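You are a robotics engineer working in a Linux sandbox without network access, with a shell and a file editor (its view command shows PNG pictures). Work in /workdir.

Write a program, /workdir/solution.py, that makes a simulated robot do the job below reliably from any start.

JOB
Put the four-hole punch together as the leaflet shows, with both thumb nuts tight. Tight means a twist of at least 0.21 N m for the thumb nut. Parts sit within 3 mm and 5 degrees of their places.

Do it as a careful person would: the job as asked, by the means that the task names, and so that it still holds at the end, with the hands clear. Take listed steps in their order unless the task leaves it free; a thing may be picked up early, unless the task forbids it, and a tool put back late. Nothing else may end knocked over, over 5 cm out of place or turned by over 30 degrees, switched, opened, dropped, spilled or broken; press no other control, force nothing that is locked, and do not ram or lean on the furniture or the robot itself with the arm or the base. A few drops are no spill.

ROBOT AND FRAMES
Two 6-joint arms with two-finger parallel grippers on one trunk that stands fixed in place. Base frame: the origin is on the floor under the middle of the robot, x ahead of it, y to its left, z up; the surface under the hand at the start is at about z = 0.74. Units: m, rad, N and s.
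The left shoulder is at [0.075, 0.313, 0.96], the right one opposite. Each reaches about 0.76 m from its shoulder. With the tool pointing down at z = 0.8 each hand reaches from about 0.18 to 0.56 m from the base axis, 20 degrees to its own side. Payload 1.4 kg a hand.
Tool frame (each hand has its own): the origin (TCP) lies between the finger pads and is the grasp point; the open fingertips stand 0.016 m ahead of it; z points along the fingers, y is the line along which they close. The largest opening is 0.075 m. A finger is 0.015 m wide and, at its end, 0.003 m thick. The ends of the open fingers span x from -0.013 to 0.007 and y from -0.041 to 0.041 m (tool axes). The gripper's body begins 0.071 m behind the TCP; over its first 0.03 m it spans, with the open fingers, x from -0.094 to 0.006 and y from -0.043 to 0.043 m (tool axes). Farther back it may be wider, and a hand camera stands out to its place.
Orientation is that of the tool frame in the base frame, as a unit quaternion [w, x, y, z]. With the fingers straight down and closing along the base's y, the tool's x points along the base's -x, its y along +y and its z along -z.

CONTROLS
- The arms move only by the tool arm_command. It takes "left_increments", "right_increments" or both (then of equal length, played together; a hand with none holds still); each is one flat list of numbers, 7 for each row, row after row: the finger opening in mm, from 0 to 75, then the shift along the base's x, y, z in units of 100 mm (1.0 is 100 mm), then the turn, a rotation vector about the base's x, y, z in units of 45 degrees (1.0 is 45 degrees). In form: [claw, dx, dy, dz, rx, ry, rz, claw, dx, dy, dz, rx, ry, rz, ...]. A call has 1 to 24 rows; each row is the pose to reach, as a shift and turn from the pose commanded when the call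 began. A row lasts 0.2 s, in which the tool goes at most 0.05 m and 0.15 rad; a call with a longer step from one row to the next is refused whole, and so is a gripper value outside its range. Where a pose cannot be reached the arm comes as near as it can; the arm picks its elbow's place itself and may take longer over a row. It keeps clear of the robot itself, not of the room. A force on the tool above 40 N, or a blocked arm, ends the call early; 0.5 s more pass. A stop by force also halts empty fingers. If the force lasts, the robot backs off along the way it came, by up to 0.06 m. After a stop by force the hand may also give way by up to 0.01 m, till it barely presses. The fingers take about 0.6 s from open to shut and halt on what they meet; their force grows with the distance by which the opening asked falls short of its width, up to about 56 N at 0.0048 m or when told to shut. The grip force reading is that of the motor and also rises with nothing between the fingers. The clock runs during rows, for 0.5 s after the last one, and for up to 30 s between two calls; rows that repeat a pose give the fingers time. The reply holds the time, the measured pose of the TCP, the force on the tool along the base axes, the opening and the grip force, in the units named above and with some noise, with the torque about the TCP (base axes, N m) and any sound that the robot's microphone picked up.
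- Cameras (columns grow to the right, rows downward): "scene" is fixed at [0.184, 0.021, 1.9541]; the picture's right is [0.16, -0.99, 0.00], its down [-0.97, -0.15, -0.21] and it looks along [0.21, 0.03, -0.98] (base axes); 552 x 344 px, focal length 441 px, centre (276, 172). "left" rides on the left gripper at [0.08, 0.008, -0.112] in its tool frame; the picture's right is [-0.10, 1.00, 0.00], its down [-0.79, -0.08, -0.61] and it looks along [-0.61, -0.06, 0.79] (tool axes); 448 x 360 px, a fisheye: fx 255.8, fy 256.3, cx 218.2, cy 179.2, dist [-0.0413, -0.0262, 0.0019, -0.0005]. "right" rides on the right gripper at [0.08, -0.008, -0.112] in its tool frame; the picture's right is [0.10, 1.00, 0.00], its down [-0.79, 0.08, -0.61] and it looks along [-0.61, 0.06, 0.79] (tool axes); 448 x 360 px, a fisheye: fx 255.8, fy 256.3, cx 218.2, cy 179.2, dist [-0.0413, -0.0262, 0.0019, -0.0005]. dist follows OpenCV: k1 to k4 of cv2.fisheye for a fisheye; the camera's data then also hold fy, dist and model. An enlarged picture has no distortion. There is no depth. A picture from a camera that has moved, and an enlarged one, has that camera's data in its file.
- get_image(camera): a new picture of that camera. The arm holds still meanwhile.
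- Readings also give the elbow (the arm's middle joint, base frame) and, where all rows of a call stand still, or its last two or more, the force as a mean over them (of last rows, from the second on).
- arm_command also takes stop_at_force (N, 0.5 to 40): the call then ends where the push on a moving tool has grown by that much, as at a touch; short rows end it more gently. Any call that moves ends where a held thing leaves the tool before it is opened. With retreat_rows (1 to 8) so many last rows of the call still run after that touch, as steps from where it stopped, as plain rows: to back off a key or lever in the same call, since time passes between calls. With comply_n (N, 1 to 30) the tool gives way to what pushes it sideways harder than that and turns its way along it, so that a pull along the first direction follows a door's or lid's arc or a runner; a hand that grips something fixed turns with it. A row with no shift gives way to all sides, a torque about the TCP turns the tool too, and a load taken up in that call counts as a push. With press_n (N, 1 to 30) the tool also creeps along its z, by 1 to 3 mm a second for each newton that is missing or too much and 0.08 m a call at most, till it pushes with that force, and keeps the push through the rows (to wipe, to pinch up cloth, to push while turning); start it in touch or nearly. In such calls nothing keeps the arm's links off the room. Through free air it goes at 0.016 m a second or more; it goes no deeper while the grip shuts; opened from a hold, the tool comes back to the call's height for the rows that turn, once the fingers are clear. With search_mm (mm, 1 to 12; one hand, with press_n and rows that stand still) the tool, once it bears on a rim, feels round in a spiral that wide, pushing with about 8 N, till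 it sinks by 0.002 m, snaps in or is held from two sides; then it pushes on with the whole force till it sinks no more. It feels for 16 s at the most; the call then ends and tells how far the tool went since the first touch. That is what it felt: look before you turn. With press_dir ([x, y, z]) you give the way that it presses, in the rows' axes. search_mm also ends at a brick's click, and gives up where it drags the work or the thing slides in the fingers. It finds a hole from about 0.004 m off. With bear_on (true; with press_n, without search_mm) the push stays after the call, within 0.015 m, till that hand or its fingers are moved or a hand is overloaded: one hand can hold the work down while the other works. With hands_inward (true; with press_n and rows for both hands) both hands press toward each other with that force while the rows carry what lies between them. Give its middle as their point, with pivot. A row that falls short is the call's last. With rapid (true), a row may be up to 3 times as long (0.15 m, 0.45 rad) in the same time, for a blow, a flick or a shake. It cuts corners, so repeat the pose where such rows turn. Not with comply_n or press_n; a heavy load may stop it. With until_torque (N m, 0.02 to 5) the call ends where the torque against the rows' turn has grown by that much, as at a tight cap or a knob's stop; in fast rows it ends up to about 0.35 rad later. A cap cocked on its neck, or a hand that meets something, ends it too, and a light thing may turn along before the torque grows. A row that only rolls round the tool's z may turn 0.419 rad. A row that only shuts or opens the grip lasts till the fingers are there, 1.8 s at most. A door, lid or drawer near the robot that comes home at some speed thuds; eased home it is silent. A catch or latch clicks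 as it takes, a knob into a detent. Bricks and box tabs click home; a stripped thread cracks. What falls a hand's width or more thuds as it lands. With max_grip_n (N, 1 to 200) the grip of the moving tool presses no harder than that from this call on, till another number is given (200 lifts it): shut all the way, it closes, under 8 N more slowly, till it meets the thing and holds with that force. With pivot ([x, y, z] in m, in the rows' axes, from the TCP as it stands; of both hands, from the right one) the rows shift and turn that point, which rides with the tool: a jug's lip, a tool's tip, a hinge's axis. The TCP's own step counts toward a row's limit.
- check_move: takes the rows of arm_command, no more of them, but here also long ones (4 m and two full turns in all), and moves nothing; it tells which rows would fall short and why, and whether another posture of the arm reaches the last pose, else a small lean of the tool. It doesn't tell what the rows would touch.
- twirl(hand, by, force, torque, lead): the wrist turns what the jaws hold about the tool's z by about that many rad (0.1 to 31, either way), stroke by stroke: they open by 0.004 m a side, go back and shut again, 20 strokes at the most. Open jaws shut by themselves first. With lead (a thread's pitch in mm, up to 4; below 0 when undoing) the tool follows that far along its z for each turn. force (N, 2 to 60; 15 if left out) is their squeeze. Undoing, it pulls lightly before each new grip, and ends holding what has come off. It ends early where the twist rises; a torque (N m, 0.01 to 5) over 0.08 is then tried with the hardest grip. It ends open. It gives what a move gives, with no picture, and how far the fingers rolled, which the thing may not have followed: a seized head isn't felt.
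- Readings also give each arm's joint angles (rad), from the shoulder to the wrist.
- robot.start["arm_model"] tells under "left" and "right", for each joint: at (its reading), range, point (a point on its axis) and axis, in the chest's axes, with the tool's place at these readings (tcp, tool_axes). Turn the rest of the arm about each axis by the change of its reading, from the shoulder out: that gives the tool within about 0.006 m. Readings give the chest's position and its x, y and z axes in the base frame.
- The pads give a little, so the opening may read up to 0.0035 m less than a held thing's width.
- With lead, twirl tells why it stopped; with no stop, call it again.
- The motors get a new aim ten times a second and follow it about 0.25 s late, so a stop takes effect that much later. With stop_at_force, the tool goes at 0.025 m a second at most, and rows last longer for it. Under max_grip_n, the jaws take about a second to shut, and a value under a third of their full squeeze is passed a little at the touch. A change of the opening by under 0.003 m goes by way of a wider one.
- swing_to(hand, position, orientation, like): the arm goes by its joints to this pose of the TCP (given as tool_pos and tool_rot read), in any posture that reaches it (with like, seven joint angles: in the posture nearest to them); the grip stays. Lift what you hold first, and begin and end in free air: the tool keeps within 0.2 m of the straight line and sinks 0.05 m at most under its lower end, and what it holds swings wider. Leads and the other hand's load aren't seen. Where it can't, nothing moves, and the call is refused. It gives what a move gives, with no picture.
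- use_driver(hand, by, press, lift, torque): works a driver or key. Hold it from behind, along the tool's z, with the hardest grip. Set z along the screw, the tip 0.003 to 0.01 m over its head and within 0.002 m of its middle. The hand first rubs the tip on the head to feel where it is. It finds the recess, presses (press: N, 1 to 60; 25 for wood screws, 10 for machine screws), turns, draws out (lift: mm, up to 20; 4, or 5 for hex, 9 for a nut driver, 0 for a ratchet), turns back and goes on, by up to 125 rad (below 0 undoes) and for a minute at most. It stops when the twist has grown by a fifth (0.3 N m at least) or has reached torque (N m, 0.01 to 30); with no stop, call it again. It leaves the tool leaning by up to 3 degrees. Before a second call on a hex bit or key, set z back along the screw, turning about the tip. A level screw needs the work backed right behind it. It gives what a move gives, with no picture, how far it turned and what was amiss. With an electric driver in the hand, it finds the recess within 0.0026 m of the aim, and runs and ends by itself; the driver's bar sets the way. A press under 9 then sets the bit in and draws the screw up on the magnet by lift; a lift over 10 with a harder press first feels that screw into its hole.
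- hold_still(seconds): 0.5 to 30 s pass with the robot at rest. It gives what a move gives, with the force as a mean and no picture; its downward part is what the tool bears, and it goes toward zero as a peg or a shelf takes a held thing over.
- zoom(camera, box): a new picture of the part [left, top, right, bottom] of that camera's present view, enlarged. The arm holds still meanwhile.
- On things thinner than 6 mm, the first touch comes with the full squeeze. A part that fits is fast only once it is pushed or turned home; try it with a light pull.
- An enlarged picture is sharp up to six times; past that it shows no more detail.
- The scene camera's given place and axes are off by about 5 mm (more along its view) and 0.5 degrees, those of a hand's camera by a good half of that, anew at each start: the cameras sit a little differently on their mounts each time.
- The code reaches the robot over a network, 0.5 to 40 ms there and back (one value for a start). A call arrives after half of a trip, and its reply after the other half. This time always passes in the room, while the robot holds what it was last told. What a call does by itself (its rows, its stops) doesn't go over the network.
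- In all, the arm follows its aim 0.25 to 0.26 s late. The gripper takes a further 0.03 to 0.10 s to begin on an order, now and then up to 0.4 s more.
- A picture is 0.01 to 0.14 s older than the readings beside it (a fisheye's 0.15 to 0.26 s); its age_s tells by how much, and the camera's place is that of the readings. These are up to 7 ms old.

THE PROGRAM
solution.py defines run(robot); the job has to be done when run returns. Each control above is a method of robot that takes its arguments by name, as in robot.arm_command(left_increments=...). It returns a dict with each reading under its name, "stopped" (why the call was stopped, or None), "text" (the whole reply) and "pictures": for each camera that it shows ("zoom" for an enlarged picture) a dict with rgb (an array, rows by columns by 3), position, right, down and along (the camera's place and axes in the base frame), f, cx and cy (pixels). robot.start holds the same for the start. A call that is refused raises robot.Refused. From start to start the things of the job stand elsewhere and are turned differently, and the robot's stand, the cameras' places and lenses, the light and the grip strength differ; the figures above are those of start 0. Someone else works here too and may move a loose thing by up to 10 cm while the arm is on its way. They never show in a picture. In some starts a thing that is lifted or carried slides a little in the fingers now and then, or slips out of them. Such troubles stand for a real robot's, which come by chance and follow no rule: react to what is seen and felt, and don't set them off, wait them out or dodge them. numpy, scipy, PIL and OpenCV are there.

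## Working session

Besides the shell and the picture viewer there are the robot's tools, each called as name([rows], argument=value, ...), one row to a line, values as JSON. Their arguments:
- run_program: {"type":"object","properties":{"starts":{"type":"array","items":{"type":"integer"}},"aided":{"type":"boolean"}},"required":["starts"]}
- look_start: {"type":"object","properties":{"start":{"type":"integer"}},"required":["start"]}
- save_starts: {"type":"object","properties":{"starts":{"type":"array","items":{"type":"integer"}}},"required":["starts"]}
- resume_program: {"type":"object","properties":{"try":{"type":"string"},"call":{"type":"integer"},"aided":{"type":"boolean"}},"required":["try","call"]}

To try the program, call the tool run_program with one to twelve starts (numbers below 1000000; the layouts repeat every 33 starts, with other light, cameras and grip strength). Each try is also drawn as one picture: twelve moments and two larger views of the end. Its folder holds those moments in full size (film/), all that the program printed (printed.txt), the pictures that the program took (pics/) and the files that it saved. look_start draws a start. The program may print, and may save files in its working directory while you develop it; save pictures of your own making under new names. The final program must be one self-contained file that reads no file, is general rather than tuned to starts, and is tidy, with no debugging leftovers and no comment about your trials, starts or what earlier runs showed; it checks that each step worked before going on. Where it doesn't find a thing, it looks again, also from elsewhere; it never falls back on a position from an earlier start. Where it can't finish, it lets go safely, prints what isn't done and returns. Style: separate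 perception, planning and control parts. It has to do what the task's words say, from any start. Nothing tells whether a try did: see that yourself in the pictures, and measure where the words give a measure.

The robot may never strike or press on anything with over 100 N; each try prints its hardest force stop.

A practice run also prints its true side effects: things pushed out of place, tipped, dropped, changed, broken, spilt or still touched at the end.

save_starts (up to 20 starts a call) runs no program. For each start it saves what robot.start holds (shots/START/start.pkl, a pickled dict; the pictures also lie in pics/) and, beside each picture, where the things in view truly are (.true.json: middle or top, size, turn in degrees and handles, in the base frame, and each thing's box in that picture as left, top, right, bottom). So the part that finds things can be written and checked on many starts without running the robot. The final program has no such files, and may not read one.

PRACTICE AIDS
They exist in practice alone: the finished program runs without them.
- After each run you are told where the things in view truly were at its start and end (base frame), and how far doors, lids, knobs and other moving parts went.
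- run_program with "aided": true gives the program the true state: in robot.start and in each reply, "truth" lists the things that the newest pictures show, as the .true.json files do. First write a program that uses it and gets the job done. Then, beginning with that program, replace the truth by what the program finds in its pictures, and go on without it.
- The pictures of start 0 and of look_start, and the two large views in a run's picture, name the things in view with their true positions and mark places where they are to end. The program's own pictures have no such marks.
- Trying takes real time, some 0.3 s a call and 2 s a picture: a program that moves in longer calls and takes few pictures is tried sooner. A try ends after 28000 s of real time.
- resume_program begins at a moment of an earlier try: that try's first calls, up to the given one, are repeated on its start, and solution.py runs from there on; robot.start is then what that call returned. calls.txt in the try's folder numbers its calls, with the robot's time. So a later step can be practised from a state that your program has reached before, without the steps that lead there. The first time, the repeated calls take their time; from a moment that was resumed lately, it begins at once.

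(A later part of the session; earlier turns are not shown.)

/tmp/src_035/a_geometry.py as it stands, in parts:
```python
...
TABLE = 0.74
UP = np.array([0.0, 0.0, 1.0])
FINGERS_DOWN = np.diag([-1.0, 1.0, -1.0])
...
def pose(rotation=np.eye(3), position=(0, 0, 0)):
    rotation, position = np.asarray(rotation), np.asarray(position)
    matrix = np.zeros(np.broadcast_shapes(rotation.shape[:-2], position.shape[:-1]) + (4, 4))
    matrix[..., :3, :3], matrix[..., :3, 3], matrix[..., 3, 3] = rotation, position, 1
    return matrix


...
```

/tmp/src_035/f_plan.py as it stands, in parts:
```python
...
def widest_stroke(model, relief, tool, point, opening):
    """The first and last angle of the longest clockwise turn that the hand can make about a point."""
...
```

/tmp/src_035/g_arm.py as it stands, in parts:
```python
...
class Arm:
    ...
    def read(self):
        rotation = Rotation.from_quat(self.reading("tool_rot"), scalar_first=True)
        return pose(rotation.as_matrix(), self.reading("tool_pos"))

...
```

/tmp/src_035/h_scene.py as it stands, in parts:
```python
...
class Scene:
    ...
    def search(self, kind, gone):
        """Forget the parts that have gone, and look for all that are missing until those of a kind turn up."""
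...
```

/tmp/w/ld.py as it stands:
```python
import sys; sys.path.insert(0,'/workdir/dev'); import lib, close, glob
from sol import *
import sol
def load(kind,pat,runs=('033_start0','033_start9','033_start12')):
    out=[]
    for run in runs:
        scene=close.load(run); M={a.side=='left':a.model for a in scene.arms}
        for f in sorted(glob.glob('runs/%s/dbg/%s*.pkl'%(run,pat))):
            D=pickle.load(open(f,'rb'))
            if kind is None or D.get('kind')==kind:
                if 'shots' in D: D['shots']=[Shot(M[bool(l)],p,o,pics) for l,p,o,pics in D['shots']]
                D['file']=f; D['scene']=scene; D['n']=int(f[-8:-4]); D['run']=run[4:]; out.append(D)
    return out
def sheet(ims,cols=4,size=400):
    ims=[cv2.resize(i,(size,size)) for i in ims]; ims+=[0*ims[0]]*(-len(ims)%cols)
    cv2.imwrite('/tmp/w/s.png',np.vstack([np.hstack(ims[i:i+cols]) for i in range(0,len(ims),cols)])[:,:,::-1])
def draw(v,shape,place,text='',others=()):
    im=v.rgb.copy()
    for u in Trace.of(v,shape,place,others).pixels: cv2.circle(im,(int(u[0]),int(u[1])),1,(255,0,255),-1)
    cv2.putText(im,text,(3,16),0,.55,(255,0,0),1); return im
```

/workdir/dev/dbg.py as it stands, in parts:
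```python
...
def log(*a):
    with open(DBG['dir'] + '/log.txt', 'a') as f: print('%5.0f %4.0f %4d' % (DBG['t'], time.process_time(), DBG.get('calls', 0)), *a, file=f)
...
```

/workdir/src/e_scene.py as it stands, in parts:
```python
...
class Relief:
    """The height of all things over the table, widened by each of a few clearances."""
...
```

```bash
cd /workdir; cat > /tmp/w/nt.py <<'E'
import re,glob,numpy as np
R=[]
for f in sorted(glob.glob('runs/0[23]*_start*/log.txt')):
    for l in open(f):
        m=re.search(r'nut (landed|turned|pulled)\s*(\d*) .*tcp \[(.*?)\] yaw (\S+)',l)
        h=re.search(r' held \[(.*?)\]',l)
        if h: hz=float(h.group(1).split()[2])
        if m:
            z=float(m.group(3).split()[2])
            if m.group(1)=='landed': z0=z; n=0
            elif m.group(1)=='turned': z1=z; n=m.group(2)
            else: R.append((int(n or 0),f[5:-8],'land %.1f turned %.1f'%(z0-hz-6.5,z1-hz-6.5),'OK' if z-z1<3.5 else 'no %.0f'%(z-z1)))
for r in sorted(R): print(*r)
E
python3 /tmp/w/nt.py | awk '{printf "%s; ", $0} NR%3==0 {print ""}' | cut -c1-200
cat > /tmp/w/st.py <<'E'
exec(open('/tmp/w/ld.py').read())
sc=close.load('035_start16'); rel_=Relief([sc.things[0]])
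for x,y in ((.213,-.099),(.22,-.2),(.235,-.2),(.25,-.2),(.265,-.2),(.28,-.2),(.25,-.1),(.25,0),(.22,0)):
    out=[]
    for a in sc.arms:
      for up in (0,.004):
        p=np.array([x,y,TABLE+.056]); tool=pose(FINGERS_DOWN,p+(.0195+up)*UP)
        f,l=widest_stroke(a.model,rel_,tool,p,.044); out.append('%s %.0f'%(a.side,np.degrees(f-l)))
    print(x,y,out)
E
python3 /tmp/w/st.py
```

```text
6 029_start9 land 12.2 turned 17.3 no 18; 6 029_start9 land 16.0 turned 12.5 no 4; 6 029_start9 land 9.3 turned 12.7 no 15; 
6 035_start16 land 6.9 turned 5.7 no 11; 6 035_start16 land 7.0 turned 7.3 no 11; 7 035_start16 land 7.0 turned 6.7 no 10; 
7 035_start16 land 7.9 turned 8.1 no 10; 15 035_start8 land 6.4 turned 2.3 OK; 15 035_start8 land 6.7 turned 6.9 no 6; 
16 029_start9 land 1.3 turned -3.1 OK; 16 029_start9 land 7.7 turned 5.5 OK; 16 030_start7 land 4.9 turned -0.5 OK; 
17 029_start7 land 7.1 turned 5.8 OK; 17 035_start11 land 7.0 turned 6.7 no 4; 17 035_start11 land 7.4 turned 3.2 OK; 
17 035_start7 land 6.1 turned 4.6 OK; 18 029_start3 land 4.5 turned 1.7 OK; 18 029_start4 land 8.0 turned 5.1 OK; 
18 029_start5 land 9.9 turned 9.2 OK; 18 030_start0 land 12.2 turned 8.7 OK; 18 030_start0 land 7.0 turned 4.2 OK; 
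18 030_start0 land 7.3 turned 4.7 no 8; 18 030_start0 land 7.7 turned 8.0 no 9; 18 030_start12 land 3.5 turned 0.5 OK; 
18 030_start12 land 6.9 turned 4.7 OK; 18 030_start12 land 7.3 turned 8.0 no 6; 18 030_start12 land 7.9 turned 4.9 no 6; 
18 030_start3 land -9.4 turned -9.3 OK; 18 030_start3 land 2.6 turned -1.6 OK; 18 030_start5 land 4.4 turned 3.8 OK; 
18 030_start5 land 4.6 turned 1.4 OK; 18 030_start7 land 7.1 turned 4.8 OK; 18 030_start9 land 4.1 turned 0.6 OK; 
18 030_start9 land 7.7 turned 5.7 OK; 18 033_start0 land 7.5 turned 4.1 OK; 18 033_start0 land 8.1 turned 5.7 OK; 
18 033_start12 land 6.2 turned 3.7 OK; 18 033_start12 land 8.4 turned 6.0 OK; 18 033_start5 land 3.2 turned 2.6 OK; 
18 033_start5 land 6.0 turned 2.8 OK; 18 033_start9 land 7.9 turned 5.0 OK; 18 033_start9 land 8.4 turned 5.1 no 7; 
18 033_start9 land 8.5 turned 8.6 no 8; 18 033_start9 land 9.2 turned 6.1 OK; 18 034_start0 land 7.1 turned 7.7 no 7; 
18 034_start0 land 7.8 turned 3.7 OK; 18 034_start0 land 8.0 turned 4.9 OK; 18 034_start5 land 8.0 turned 4.7 OK; 
18 034_start5 land 8.6 turned 5.3 OK; 18 035_start1 land 8.1 turned 8.5 no 8; 18 035_start1 land 9.0 turned 5.0 OK; 
18 035_start10 land 5.5 turned 2.4 OK; 18 035_start10 land 7.5 turned 7.9 no 8; 18 035_start10 land 7.6 turned 4.2 OK; 
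18 035_start11 land 3.5 turned 3.0 OK; 18 035_start14 land 7.9 turned 4.9 OK; 18 035_start14 land 9.8 turned 6.4 OK; 
18 035_start16 land 5.8 turned 5.4 OK; 18 035_start2 land 0.1 turned -3.1 OK; 18 035_start2 land 8.1 turned 6.3 OK; 
18 035_start3 land 12.8 turned 9.8 OK; 18 035_start3 land 6.7 turned 6.3 OK; 18 035_start4 land 3.7 turned 0.5 OK; 
18 035_start4 land 8.6 turned 6.5 OK; 18 035_start7 land 7.2 turned 5.1 OK; 18 035_start8 land 4.6 turned 4.0 OK; 
6 029_start9 land 12.2 turned 17.3 no 18
6 029_start9 land 16.0 turned 12.5 no 4
6 029_start9 land 9.3 turned 12.7 no 15
6 035_start16 land 6.9 turned 5.7 no 11
6 035_start16 land 7.0 turned 7.3 no 11
7 035_start16 land 7.0 turned 6.7 no 10
7 035_start16 land 7.9 turned 8.1 no 10
15 035_start8 land 6.4 turned 2.3 OK
15 035_start8 land 6.7 turned 6.9 no 6
16 029_start9 land 1.3 turned -3.1 OK
16 029_start9 land 7.7 turned 5.5 OK
16 030_start7 land 4.9 turned -0.5 OK
17 029_start7 land 7.1 turned 5.8 OK
17 035_start11 land 7.0 turned 6.7 no 4
17 035_start11 land 7.4 turned 3.2 OK
17 035_start7 land 6.1 turned 4.6 OK
18 029_start3 land 4.5 turned 1.7 OK
18 029_start4 land 8.0 turned 5.1 OK
18 029_start5 land 9.9 turned 9.2 OK
18 030_start0 land 12.2 turned 8.7 OK
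18 030_start0 land 7.0 turned 4.2 OK
18 030_start0 land 7.3 turned 4.7 no 8
18 030_start0 land 7.7 turned 8.0 no 9
18 030_start12 land 3.5 turned 0.5 OK
18 030_start12 land 6.9 turned 4.7 OK
18 030_start12 land 7.3 turned 8.0 no 6
18 030_start12 land 7.9 turned 4.9 no 6
18 030_start3 land -9.4 turned -9.3 OK
18 030_start3 land 2.6 turned -1.6 OK
18 030_start5 land 4.4 turned 3.8 OK
18 030_start5 land 4.6 turned 1.4 OK
18 030_start7 land 7.1 turned 4.8 OK
18 030_start9 land 4.1 turned 0.6 OK
18 030_start9 land 7.7 turned 5.7 OK
18 033_start0 land 7.5 turned 4.1 OK
18 033_start0 land 8.1 turned 5.7 OK
18 033_start12 land 6.2 turned 3.7 OK
18 033_start12 land 8.4 turned 6.0 OK
18 033_start5 land 3.2 turned 2.6 OK
18 033_start5 land 6.0 turned 2.8 OK
18 033_start9 land 7.9 turned 5.0 OK
18 033_start9 land 8.4 turned 5.1 no 7
18 033_start9 land 8.5 turned 8.6 no 8
18 033_start9 land 9.2 turned 6.1 OK
18 034_start0 land 7.1 turned 7.7 no 7
18 034_start0 land 7.8 turned 3.7 OK
18 034_start0 land 8.0 turned 4.9 OK
18 034_start5 land 8.0 turned 4.7 OK
18 034_start5 land 8.6 turned 5.3 OK
18 035_start1 land 8.1 turned 8.5 no 8
18 035_start1 land 9.0 turned 5.0 OK
18 035_start10 land 5.5 turned 2.4 OK
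18 035_start10 land 7.5 turned 7.9 no 8
18 035_start10 land 7.6 turned 4.2 OK
18 035_start11 land 3.5 turned 3.0 OK
18 035_start14 land 7.9 turned 4.9 OK
18 035_start14 land 9.8 turned 6.4 OK
18 035_start16 land 5.8 turned 5.4 OK
18 035_start2 land 0.1 turned -3.1 OK
18 035_start2 land 8.1 turned 6.3 OK
18 035_start3 land 12.8 turned 9.8 OK
18 035_start3 land 6.7 turned 6.3 OK
18 035_start4 land 3.7 turned 0.5 OK
18 035_start4 land 8.6 turned 6.5 OK
18 035_start7 land 7.2 turned 5.1 OK
18 035_start8 land 4.6 turned 4.0 OK
0.213 -0.099 ['left 75', 'left 75', 'right 45', 'right 45']
0.22 -0.2 ['left 0', 'left 0', 'right 65', 'right 70']
0.235 -0.2 ['left 0', 'left 0', 'right 115', 'right 115']
0.25 -0.2 ['left 0', 'left 0', 'right 185', 'right 185']
0.265 -0.2 ['left 0', 'left 0', 'right 195', 'right 195']
0.28 -0.2 ['left 0', 'left 0', 'right 215', 'right 215']
0.25 -0.1 ['left 150', 'left 150', 'right 160', 'right 160']
0.25 0 ['left 160', 'left 160', 'right 140', 'right 140']
0.22 0 ['left 95', 'left 95', 'right 55', 'right 60']
```

```bash
cd /workdir; cat > /tmp/w/se.py <<'E'
import re,glob,numpy as np
np.set_printoptions(precision=1,suppress=True,linewidth=200)
for f in sorted(glob.glob('runs/03[45]_start*/log.txt')):
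    R={'left':[],'right':[]}
    for l in open(f):
        m=re.search(r'PICK (.*?) (left|right)',l)
        if m: kind,side=m.groups()
        m=re.search(r'settled \[(.*?)\]',l)
        if m and kind in('die','spring','pin','collar'): R[side].append(np.array(m.group(1).split(),float))
    for s,v in R.items():
        if v: v=np.array(v); d=np.linalg.norm(v[:,3:5],axis=1); print(f[5:-8],s,len(v),'xy med %.1f max %.1f'%(np.median(d),d.max()),'z',np.percentile(v[:,5]-np.round(v[:,5]*0),[0,50,100]))
E
python3 /tmp/w/se.py; awk '/PICK pin/{p=1} /PICK handle/{p=0} p' runs/035_start14/log.txt | grep -E "PICK|settled|gap|sound|SETB|LAG" | cut -c1-150 | head -60
```

```text
034_start0 left 14 xy med 3.3 max 7.5 z [ 6.3 10.1 45.2]
034_start0 right 8 xy med 2.2 max 4.1 z [38.2 41.9 43.6]
034_start5 left 10 xy med 0.8 max 2.6 z [ 7.6 11.1 43.9]
034_start5 right 4 xy med 2.7 max 2.9 z [39.  39.8 40.4]
035_start1 left 4 xy med 0.8 max 1.5 z [10.7 12.2 43.5]
035_start1 right 2 xy med 1.2 max 2.2 z [12.3 27.  41.6]
035_start10 left 11 xy med 1.1 max 2.7 z [ 7.7 11.6 44.8]
035_start10 right 8 xy med 3.5 max 4.6 z [ 5.9 24.5 40.3]
035_start11 left 7 xy med 1.2 max 3.7 z [ 4.2  6.3 41.7]
035_start11 right 9 xy med 0.7 max 3.3 z [ 8.2 39.7 42.8]
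035_start14 left 13 xy med 0.9 max 1.4 z [ 7.8 12.2 46.7]
035_start14 right 13 xy med 3.5 max 5.4 z [38.9 42.4 44.2]
035_start16 left 2 xy med 2.1 max 2.9 z [ 9.  27.3 45.6]
035_start16 right 4 xy med 1.3 max 2.2 z [11.4 12.4 42.5]
035_start17 left 5 xy med 0.9 max 1.8 z [11.7 12.9 43. ]
035_start2 left 7 xy med 1.1 max 1.9 z [ 8.3 13.  43.2]
035_start2 right 8 xy med 2.1 max 4.2 z [ 7.3 25.7 41.1]
035_start3 left 10 xy med 0.9 max 1.9 z [ 7.4 10.9 44.8]
035_start3 right 6 xy med 1.9 max 2.5 z [ 7.8 39.  42.1]
035_start4 left 10 xy med 0.9 max 1.7 z [ 8.3 10.8 44. ]
035_start4 right 5 xy med 1.4 max 2.9 z [40.9 41.4 41.8]
035_start6 left 3 xy med 1.2 max 1.5 z [ 9.8 12.1 12.3]
035_start6 right 1 xy med 0.3 max 0.3 z [11.1 11.1 11.1]
035_start7 left 11 xy med 1.9 max 4.3 z [ 5.1  8.9 43.4]
035_start7 right 9 xy med 1.5 max 3.7 z [12.8 40.  42. ]
035_start8 left 6 xy med 2.2 max 3.3 z [ 4.6  8.2 44.6]
035_start8 right 8 xy med 1.8 max 3.5 z [ 8.9 39.3 43.7]
 1178   56  669 PICK pin right [ 320.5 -448.1  764.7] tilt 0 cost 0.7 pitch 0 elbow 1.75 final
 1200   57  683   gap [11.4 11.4] [ 6.6  3.9 -3.4 -9.5 22.3 11.3] [1.4, -0.5, 4.6]
 1201   57  684   gap [11.1 11.1] [ 6.6  3.8 -3.4 -9.6 22.4 11. ] [1.0, 0.7, 6.3]
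 1203   57  685   sound [-2.9 -2.9] ray [ 30.4 -24.6 -92.1] slide [ 0.2 -0.2]
 1207   57  686   settled [-2.5  8.8 -5.7 -0.5  2.6 43.7]
 1209   57  687   gap [36.9 36.9] [ 7.2  3.1 -5.9  0.3  4.2 36.9] [0.4, 0.5, 3.7]
 1214   57  692   gap [11.3 11.3] [  2.8   7.7  -5.8 -10.2  21.6  11.2] [0.0, 0.2, 5.4]
 1215   57  693   gap [11.1 11.1] [  2.7   7.7  -3.2 -10.7  21.8  11. ] [1.0, 0.4, 6.4]
 1217   57  694   sound [-2.9 -2.9] ray [ 31.3 -25.3 -91.6] slide [ 0.2 -0.2]
 1222   58  695   settled [ 1.4  6.6 -7.7  2.4  4.  41.6]
 1223   58  696   gap [37.1 37.1] [13.1  1.5 -5.9  3.4  6.  37.1] [1.2, 1.0, 4.2]
 1228   58  701   gap [10.5 10.5] [ 1.6 -2.4 -1.3 -9.  21.1 10.4] [2.0, 1.3, 4.2]
 1230   58  702   gap [10.2 10.2] [ 5.4 -1.3 -3.3 -8.6 20.8 10. ] [0.1, -0.2, 4.7]
 1231   58  703   sound [-3.8 -3.8] ray [ 30.5 -25.1 -91.9] slide [ 0.4 -0.3]
 1236   58  704   settled [-2.8  7.8 -3.2 -3.3  2.9 42.4]
 1238   58  705   gap [36.9 36.9] [18.5  5.2 -6.1 -2.3  7.3 36.8] [0.1, 0.1, 3.6]
 1243   58  710   gap [11.9 11.9] [  5.3  10.3  -5.7 -10.6  21.5  11.8] [1.1, 0.2, 4.4]
 1244   58  711   sound [-2.1 -2.1] ray [ 31.4 -25.7 -91.4] slide [ 0.1 -0.1]
 1249   58  712   settled [-3.2  4.8 -9.4 -2.9  3.  40.6]
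 1251   58  713   gap [36.7 36.7] [10.8  6.4 -5.7 -4.1  5.7 36.7] [1.4, 0.6, 5.6]
 1256   59  718   gap [10.3 10.3] [  6.2   8.2  -3.1 -10.8  21.5  10.3] [0.2, -0.3, 4.5]
 1257   59  719   gap [10.1 10.1] [  5.7  10.1  -1.2 -11.4  21.8  10.2] [1.3, 0.5, 5.7]
 1259   59  720   sound [-3.9 -3.9] ray [ 31.8 -26.  -91.2] slide [ 0.4 -0.3]
 1263   59  721   settled [-5.3  6.5 -5.   2.2  2.5 40.8]
 1265   59  722   gap [31. 31.] [ 6.9 -0.6 -5.6  3.5  3.9 30.9] [-0.5, 0.2, 0.3]
 1267   59  723   gap [10.4 10.4] [ 2.2  2.2 -5.6  2.7  1.6 10.4] [0.1, -0.3, 6.3]
 1279   59  726   gap [10.5 10.5] [ 8.8 16.2 -5.7 -1.4  5.8 10.5] [-1.1, -1.3, 5.0]
 1281   59  727 SETBACK the pin doesn't go into its seat
 1354   67  802 PICK pin left [256.    0.  764.5] tilt 0 cost 0.7 pitch 0 elbow 1.43 final
 1376   68  816   gap [11. 11.] [ -2.8  -3.4  -3.5   9.1 -18.2  11.1] [-0.1, 0.2, 2.9]
 1377   68  817   gap [10.7 10.7] [ -2.7  -3.4  -3.5   9.2 -18.5  10.8] [-0.9, 0.9, 5.2]
 1379   68  818   sound [-3.3 -3.3] ray [ 31.7 -12.9 -94. ] slide [ 0.3 -0.1]
 1383   68  819   settled [-0.4 -0.3 -1.5 -0.7  0.2 42.3]
 1385   68  820   gap [27.4 27.4] [-0.4 -0.3 -1.5 -1.3  0.  27.4] [0.8, -0.7, 0.6]
 1387   68  821   gap [1.8 1.8] [-2.9  0.9 -1.5  0.4 -0.8  1.8] [-0.2, 0.2, 0.1]
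 1389   68  822   gap [-0.3 -0.3] [-0.4 -0.2 -1.5  0.3 -1.7 -0.3] [-0.1, 1.5, 5.9]
 1400   69  829 PICK pin right [ 443.2 -396.2  769.8] tilt 0 cost 0.8 pitch 0 elbow 1.36 final
 1405   69  831 LAG [ -7.9 -19.1  39.6 -24.1   1.6  19.1] elbow 1.15
 1407   69  833 LAG [ -7.5 -12.1  34.  -21.    1.7  16. ] elbow 1.28
 1419   69  840 LAG [ -8.7 -32.4  43.7 -19.4   1.7  19.1] elbow 1.21
 1419   69  841 LAG [ -8.7 -32.4  43.7 -19.4   1.7  19.1] elbow 1.21
 1423   70  843   gap [12.1 12.1] [  3.    2.4  -5.3  20.  -10.5  12.2] [-0.4, -0.7, 2.8]
 1424   70  844   sound [-1.9 -1.9] ray [-16.5  20.7 -96.4] slide [-0.  0.]
 1429   70  845   settled [ 1.3  5.2 -8.   2.3 -2.7 42.9]
 1431   70  846   gap [29.1 29.1] [ 0.3  6.8 -2.4  2.1 -3.7 29.1] [2.4, 1.5, 0.7]
 1433   70  847   gap [10.6 10.6] [-1.5  5.7 -5.2  1.3 -3.  10.6] [0.6, 0.6, 6.1]
 1445   70  850   gap [6. 6.] [ 0.1  6.8 -8.   0.4 -1.9  6. ] [0.4, 0.9, 4.7]
 1446   70  851   gap [5.3 5.3] [ 0.2  6.7 -9.6 -0.7 -2.3  5.3] [-1.1, -0.3, 7.5]
 1455   70  857 LAG [  0.9 -21.5  30.6 -26.2  -9.5   3.9] elbow 2.16
 1455   70  857 PICK pin right [ 509.4 -261.   765.9] tilt 0 cost 1.2 pitch 0 elbow 1.08 final
 1472   71  868 LAG [ -0.8 -22.4  41.1 -23.5   2.    7.5] elbow 0.96
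 1472   71  869 LAG [ -1.  -22.8  41.7 -23.6   2.1   7.7] elbow 0.96
 1476   71  871   gap [14.2 14.2] [ -1.    2.1  -0.9  13.8 -19.8  14.2] [2.0, 2.0, 5.4]
 1478   71  872   sound [0.2 0.2] ray [-26.4  12.8 -95.6] slide [ 0.3 -0.1]
 1482   71  873   settled [ 3.2  7.4 -9.7 -0.6 -1.7 42.4]
 1484   71  874   gap [36.4 36.4] [-23.7   5.6  -5.3   0.4 -10.8  36.3] [-0.2, 1.0, 1.7]
 1489   71  879   gap [14.1 14.1] [ -2.9   8.3  -3.4  13.7 -18.5  14.1] [-1.5, -1.9, 4.4]
 1491   71  880   sound [0.1 0.1] ray [-26.7  12.8 -95.5] slide [ 0.2 -0.1]
 1496   71  881   settled [-2.   5.7 -7.1  1.2 -3.3 44.2]
 1497   71  882   gap [28. 28.] [ 6.1  6.7 -7.1  1.7 -1.5 28. ] [0.1, -0.2, -0.4]
```

```bash
cd /workdir; wc -l src/*.py; cat src/g_arm.py
```

```text
   197 src/a_geometry.py
   320 src/b_shapes.py
   326 src/c_vision.py
   156 src/d_calib.py
   485 src/e_scene.py
   156 src/e_vclose.py
   349 src/f_plan.py
   230 src/g_arm.py
   160 src/h_scene.py
   421 src/i_handling.py
   144 src/j_nuts.py
   157 src/y_job.py
    18 src/z_run.py
  3119 total
from f_plan import *  #DBG


# =============================================================================
# Control: one arm
# =============================================================================

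class Setback(Exception):
    """Something went wrong that another try may put right."""


class Stopped(Setback):
    """The robot ended a move early."""


def picture_pose(picture):
    """The pose of a picture's camera as the robot gives it."""
    left, _, right = np.linalg.svd(np.array([picture["right"], picture["down"], picture["along"]], float).T)
    return pose(left @ right, picture["position"])


class Arm:
    """Moves one arm by true poses, and takes pictures with its camera."""

    ROW_SHIFT, ROW_TURN, ROWS = 45 * MM, 0.13, 24
    DITHER = np.array([0.6, 0.7, -0.8, 1.0, 0.8, 0.8])
    FULL_GRIP = 200
    SLACK = np.array([0.0055, 0.0065, 0.0065, 0.008, 0.008, 0.006])
    STIFFNESS = np.array([80.0, 80.0, 80.0, 10.0, 10.0, 10.0])

    def __init__(self, robot, side):
        self.robot, self.side = robot, side
        self.reply = robot.start
        self.lens = robot.start["pictures"][side]
        self.kinematics = Kinematics(robot.start["arm_model"][side], robot.start["chest position"])
        self.given_mount = inverse(self.read) @ picture_pose(self.lens)
        self.model = ArmModel(self.kinematics, self.given_mount)
        self.outward = np.sign(self.kinematics.shoulder[1])
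        self.rest = pose(tool_rotation(1.45 * self.outward, 0), [0.1, 0.6 * self.outward, 1.0])
        self.aim, self.goal, self.grip = self.read, self.tool, OPEN
        self.burden, self.trim, self.adrift = 0.0, np.zeros(6), False

    def reading(self, name):
        return self.reply[f"{self.side}_{name}"]

    @property
    def read(self):
        rotation = Rotation.from_quat(self.reading("tool_rot"), scalar_first=True)
        return pose(rotation.as_matrix(), self.reading("tool_pos"))

    @property
    def tool(self):
        return self.model.true(self.read)

    @property
    def opening(self):
        return self.reading("gripper_width")

    # -- moving ---------------------------------------------------------------

    def aims(self, tools, push=np.zeros(3), extra=0.0):
        """What to command so that the soft joints stand at true tool poses and exert a push.

        The extra is added to the joints' angles.
        """
        postures = self.model.posture(tools)
        torques = self.kinematics.jacobian(postures)[..., 3:] @ (push + self.burden * UP)[..., None]
        postures = postures + torques[..., 0] / self.STIFFNESS + self.trim + extra
        return self.kinematics.forward(self.kinematics.allowed(postures))

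    def call(self, control, **arguments):
        try:
            self.reply = control(**arguments)
        except self.robot.Refused as refusal:
            raise Setback(f"the {self.side} arm's move was refused: {refusal}") from refusal
        short = "out of reach" in self.reply["text"]
        if short or self.reply["stopped"]:
            self.aim, self.goal, self.adrift = self.read, self.tool, self.adrift or short
            raise Stopped(f"the {self.side} arm was stopped: {self.reply['stopped'] or 'a pose is out of reach'}")

    def play(self, aims, goal, grip=None, **options):
        """Run rows through aims that lead to a true pose."""
        self.grip = self.grip if grip is None else grip
        for first in range(0, len(aims), self.ROWS):
            chunk = np.asarray(aims[first:first + self.ROWS])
            twists = twist_between(self.aim, chunk)
            rows = np.c_[np.full(len(chunk), self.grip / MM), twists[:, 3:] * 10, twists[:, :3] * 4 / np.pi]
            self.call(self.robot.arm_command, **{f"{self.side}_increments": rows.ravel().tolist()}, **options)
            self.aim = chunk[-1]
        self.goal = goal

    def swing(self, goal):
        """Go by the joints to a true pose; this also tells the robot afresh where the aim is."""
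        aim = self.aims(goal)
        quaternion = Rotation.from_matrix(aim[:3, :3]).as_quat(scalar_first=True)
        self.call(self.robot.swing_to, hand=self.side, position=aim[:3, 3].tolist(), orientation=quaternion.tolist(),
                  like=self.kinematics.readings(self.kinematics.backward(aim)).tolist())
        self.aim, self.goal, self.adrift = aim, goal, False

    def paced(self, path, speed):
        """Rows along a dense path of aims that start and end gently."""
        path = np.concatenate([self.aim[None], path])
        twists = twist_between(path[:-1], path[1:])
        step = min(self.ROW_SHIFT, 0.2 * speed)
        cost = np.maximum(np.linalg.norm(twists[:, 3:], axis=1) / step,
                          np.linalg.norm(twists[:, :3], axis=1) / self.ROW_TURN)
        way = np.r_[0, np.cumsum(cost + 1e-9)]
        pace = np.ones(int(np.ceil(way[-1])) + 1)
        pace[[0, -1]] = 0.5
        marks = np.cumsum(pace) / pace.sum() * way[-1]
        index = np.clip(np.searchsorted(way, marks) - 1, 0, len(twists) - 1)
        part = (marks - way[index]) / (way[index + 1] - way[index])
        return twisted(path[index], twists[index] * part[:, None])

    def follow(self, path, speed=0.15, grip=None, settle=False, press=0.0, **options):
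        """Move along a dense path of true poses, pressing down with a force, and come to rest.

        To settle, every joint is rocked ever less about its aim, so that friction leaves it there.
        """
        rocking = 0.015 * np.repeat((-1.0) ** np.arange(8) * np.linspace(1, 0.25, 8), 2) if settle else [0.0]
        rest = self.aims(path[-1], -press * UP, np.outer(np.r_[rocking, 0.0], self.DITHER))
        self.play(np.concatenate([self.paced(self.aims(path, -press * UP), speed), rest]), path[-1], grip, **options)

    def glide(self, goal, speed=0.08, **options):
        """Move straight to a true pose."""
        self.follow(line(self.goal, goal), speed, **options)

    def rise(self, height, speed=0.08, **options):
        self.glide(raised(self.goal, height), speed, **options)

    def trace(self, tools, pushes=np.zeros(3), **options):
        """Go through true poses, one in each row, aiming ahead by what the joints' friction keeps back."""
        postures = self.kinematics.allowed(self.model.posture(np.concatenate([self.goal[None], tools])))
        lead = self.SLACK * np.clip(np.gradient(postures, axis=0)[1:] / 5e-4, -1, 1)
        aims = self.aims(tools, pushes, lead)
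        self.play(np.concatenate([aims, aims[-1:]]), tools[-1], **options)

    def land(self, goal, speed=0.04, press=0.0):
        """Move straight and closely to a true pose nearby, ending with a push."""
        twist = twist_between(self.goal, goal)
        rows = 2 + int(max(np.linalg.norm(twist[3:]) / (0.2 * speed), np.linalg.norm(twist[:3]) / 0.05))
        parts = np.arange(1, rows + 1)[:, None] / rows
        self.trace(twisted(self.goal, parts * twist), -press * parts ** 3 * UP)

    def travel(self, goal, relief, load=None, **options):
        """Go over everything on the table to a true pose; the load is a part at its pose in the tool frame."""
        points = [Gripper.finger_skin(OPEN), Gripper.body_skin(self.model.mount)]
        if load:
            points.append(carry(load.place, load.shape.skin))
        path = route(self.model, relief, self.goal, goal, np.vstack(points))
        self.follow(path, 0.17 if load else 0.22, **options)
        lag = self.kinematics.backward(self.aim) - self.kinematics.backward(self.read)
        if self.adrift or np.abs(lag).max() > 0.12:
            log('DESYNC', twist_between(self.aim, self.read) * 1e3, self.kinematics.backward(self.aim), self.kinematics.backward(self.read))  #DBG
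            self.swing(goal)

    def park(self, relief):
        if np.linalg.norm(self.goal[:3, 3] - self.rest[:3, 3]) > 0.08:
            self.travel(self.rest, relief)

    def pause(self, seconds=0.5):
        self.reply = self.robot.hold_still(seconds=seconds)

    def set_grip(self, grip, **options):
        self.play([self.aim], self.goal, grip, **options)

    def balance(self):
        """Make up for what a load still draws the settled joints off their aim."""
        miss = self.kinematics.allowed(self.model.posture(self.goal)) - self.kinematics.backward(self.read)
        log('balance', miss * 1e3, 'weight', self.burden + miss[1:4] * self.STIFFNESS[1:4] / self.kinematics.jacobian(self.model.posture(self.goal))[1:4, 5])  #DBG
        self.trim = self.trim + miss.clip(-0.05, 0.05)

    def feel(self, touch, pivot, radius, press, drag, swing=0.0, rows=47):
        """Rub a held part on its seat in a widening spiral, so that it drops in.

        The tool pose of the first touch is given; the part also swings about the upright through the pivot.
        The push leans ahead by the drag that the rubbing is expected to meet.
        """
        row = np.arange(rows)
        size = np.clip(np.minimum((row + 1) / (rows - 4), (rows - 2 - row) / 3), 0, 1)
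        shifts = radius * size[:, None] * about(2, row * 2 * np.pi / 9)[..., 0]
        turns = shift(pivot) @ pose(about(2, swing * size * np.sin(row * 2 * np.pi / 5.6))) @ shift(-pivot)
        drags = drag * unit(np.gradient(shifts, axis=0)) * (size > 0)[:, None]
        self.trace(shift(shifts) @ turns @ touch, drags - press * UP)

    def wiggle(self, goal, size, press, rows=0):
        """Move slowly down to a true pose, to and fro in ever new directions, so that a sliding part doesn't catch."""
        twist = twist_between(self.goal, goal)
        rows = max(rows, 4 + int(np.linalg.norm(twist[3:]) / (1.3 * MM)))
        row = np.arange(1, rows + 1)
        sizes = size * np.sin(row * 2 * np.pi / 5) * (row < rows - 1)
        shifts = sizes[:, None] * about(2, 0.15 * row - goal[2, 3] / (6 * MM))[..., 0]
        parts = np.minimum(row * 1.3 * MM / np.linalg.norm(twist[3:]), 1)
        self.trace(shift(shifts) @ twisted(self.goal, parts[:, None] * twist), -press * UP)

    def release(self, opening):
        """Take all strain off the joints where they stand, and open the fingers."""
        self.burden, self.trim = 0.0, np.zeros(6)
        self.glide(self.tool, 0.05)
        self.set_grip(opening, max_grip_n=self.FULL_GRIP)

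    # -- looking --------------------------------------------------------------

    def zoom(self, box):
        return self.robot.zoom(camera=self.side, box=[float(edge) for edge in box])["pictures"]["zoom"]

    def shoot(self, boxes):
        pictures = [self.zoom(box) for box in boxes]
        read = picture_pose(pictures[-1]) @ inverse(self.given_mount)
        if np.abs(self.kinematics.backward(self.aim) - self.kinematics.backward(read) - self.trim).max() > 0.03: log('LAG', (self.kinematics.backward(self.aim) - self.kinematics.backward(read)) * 1e3, 'elbow %.2f' % self.kinematics.backward(self.aim)[2])  #DBG
        return Shot(self.model, self.kinematics.backward(read), self.opening, pictures)

    def box_around(self, point, width):
        """The square of the fisheye picture that takes in so wide a field around a point."""
        x, y, z = carry(inverse(self.tool @ self.model.mount), point)
        angle = min(np.arctan2(np.hypot(x, y), z), 1.2)
        bent = angle * np.polyval(np.r_[self.lens["dist"][::-1], 1], angle ** 2)
        middle = np.array([self.lens["cx"], self.lens["cy"]]) + self.lens["f"] * bent * unit(np.array([x, y]))
        size = np.array(np.shape(self.lens["rgb"])[1::-1])
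        half = np.clip(self.lens["f"] * np.arctan2(width / 2, np.linalg.norm([x, y, z])), 38, 140)
        middle = np.clip(middle, half, size - half)
        return np.r_[middle - half, middle + half]

    def look(self, point, width):
        return self.shoot([self.box_around(point, width)])

    def pose_at(self, bearing, radius, height, yaw, pitch):
        """A tool pose given from the shoulder, with angles counted toward the arm's own side."""
        x, y, _ = self.kinematics.shoulder + radius * about(2, self.outward * bearing)[:, 0]
        return pose(tool_rotation(self.outward * (bearing + yaw), pitch), [x, y, height])
```

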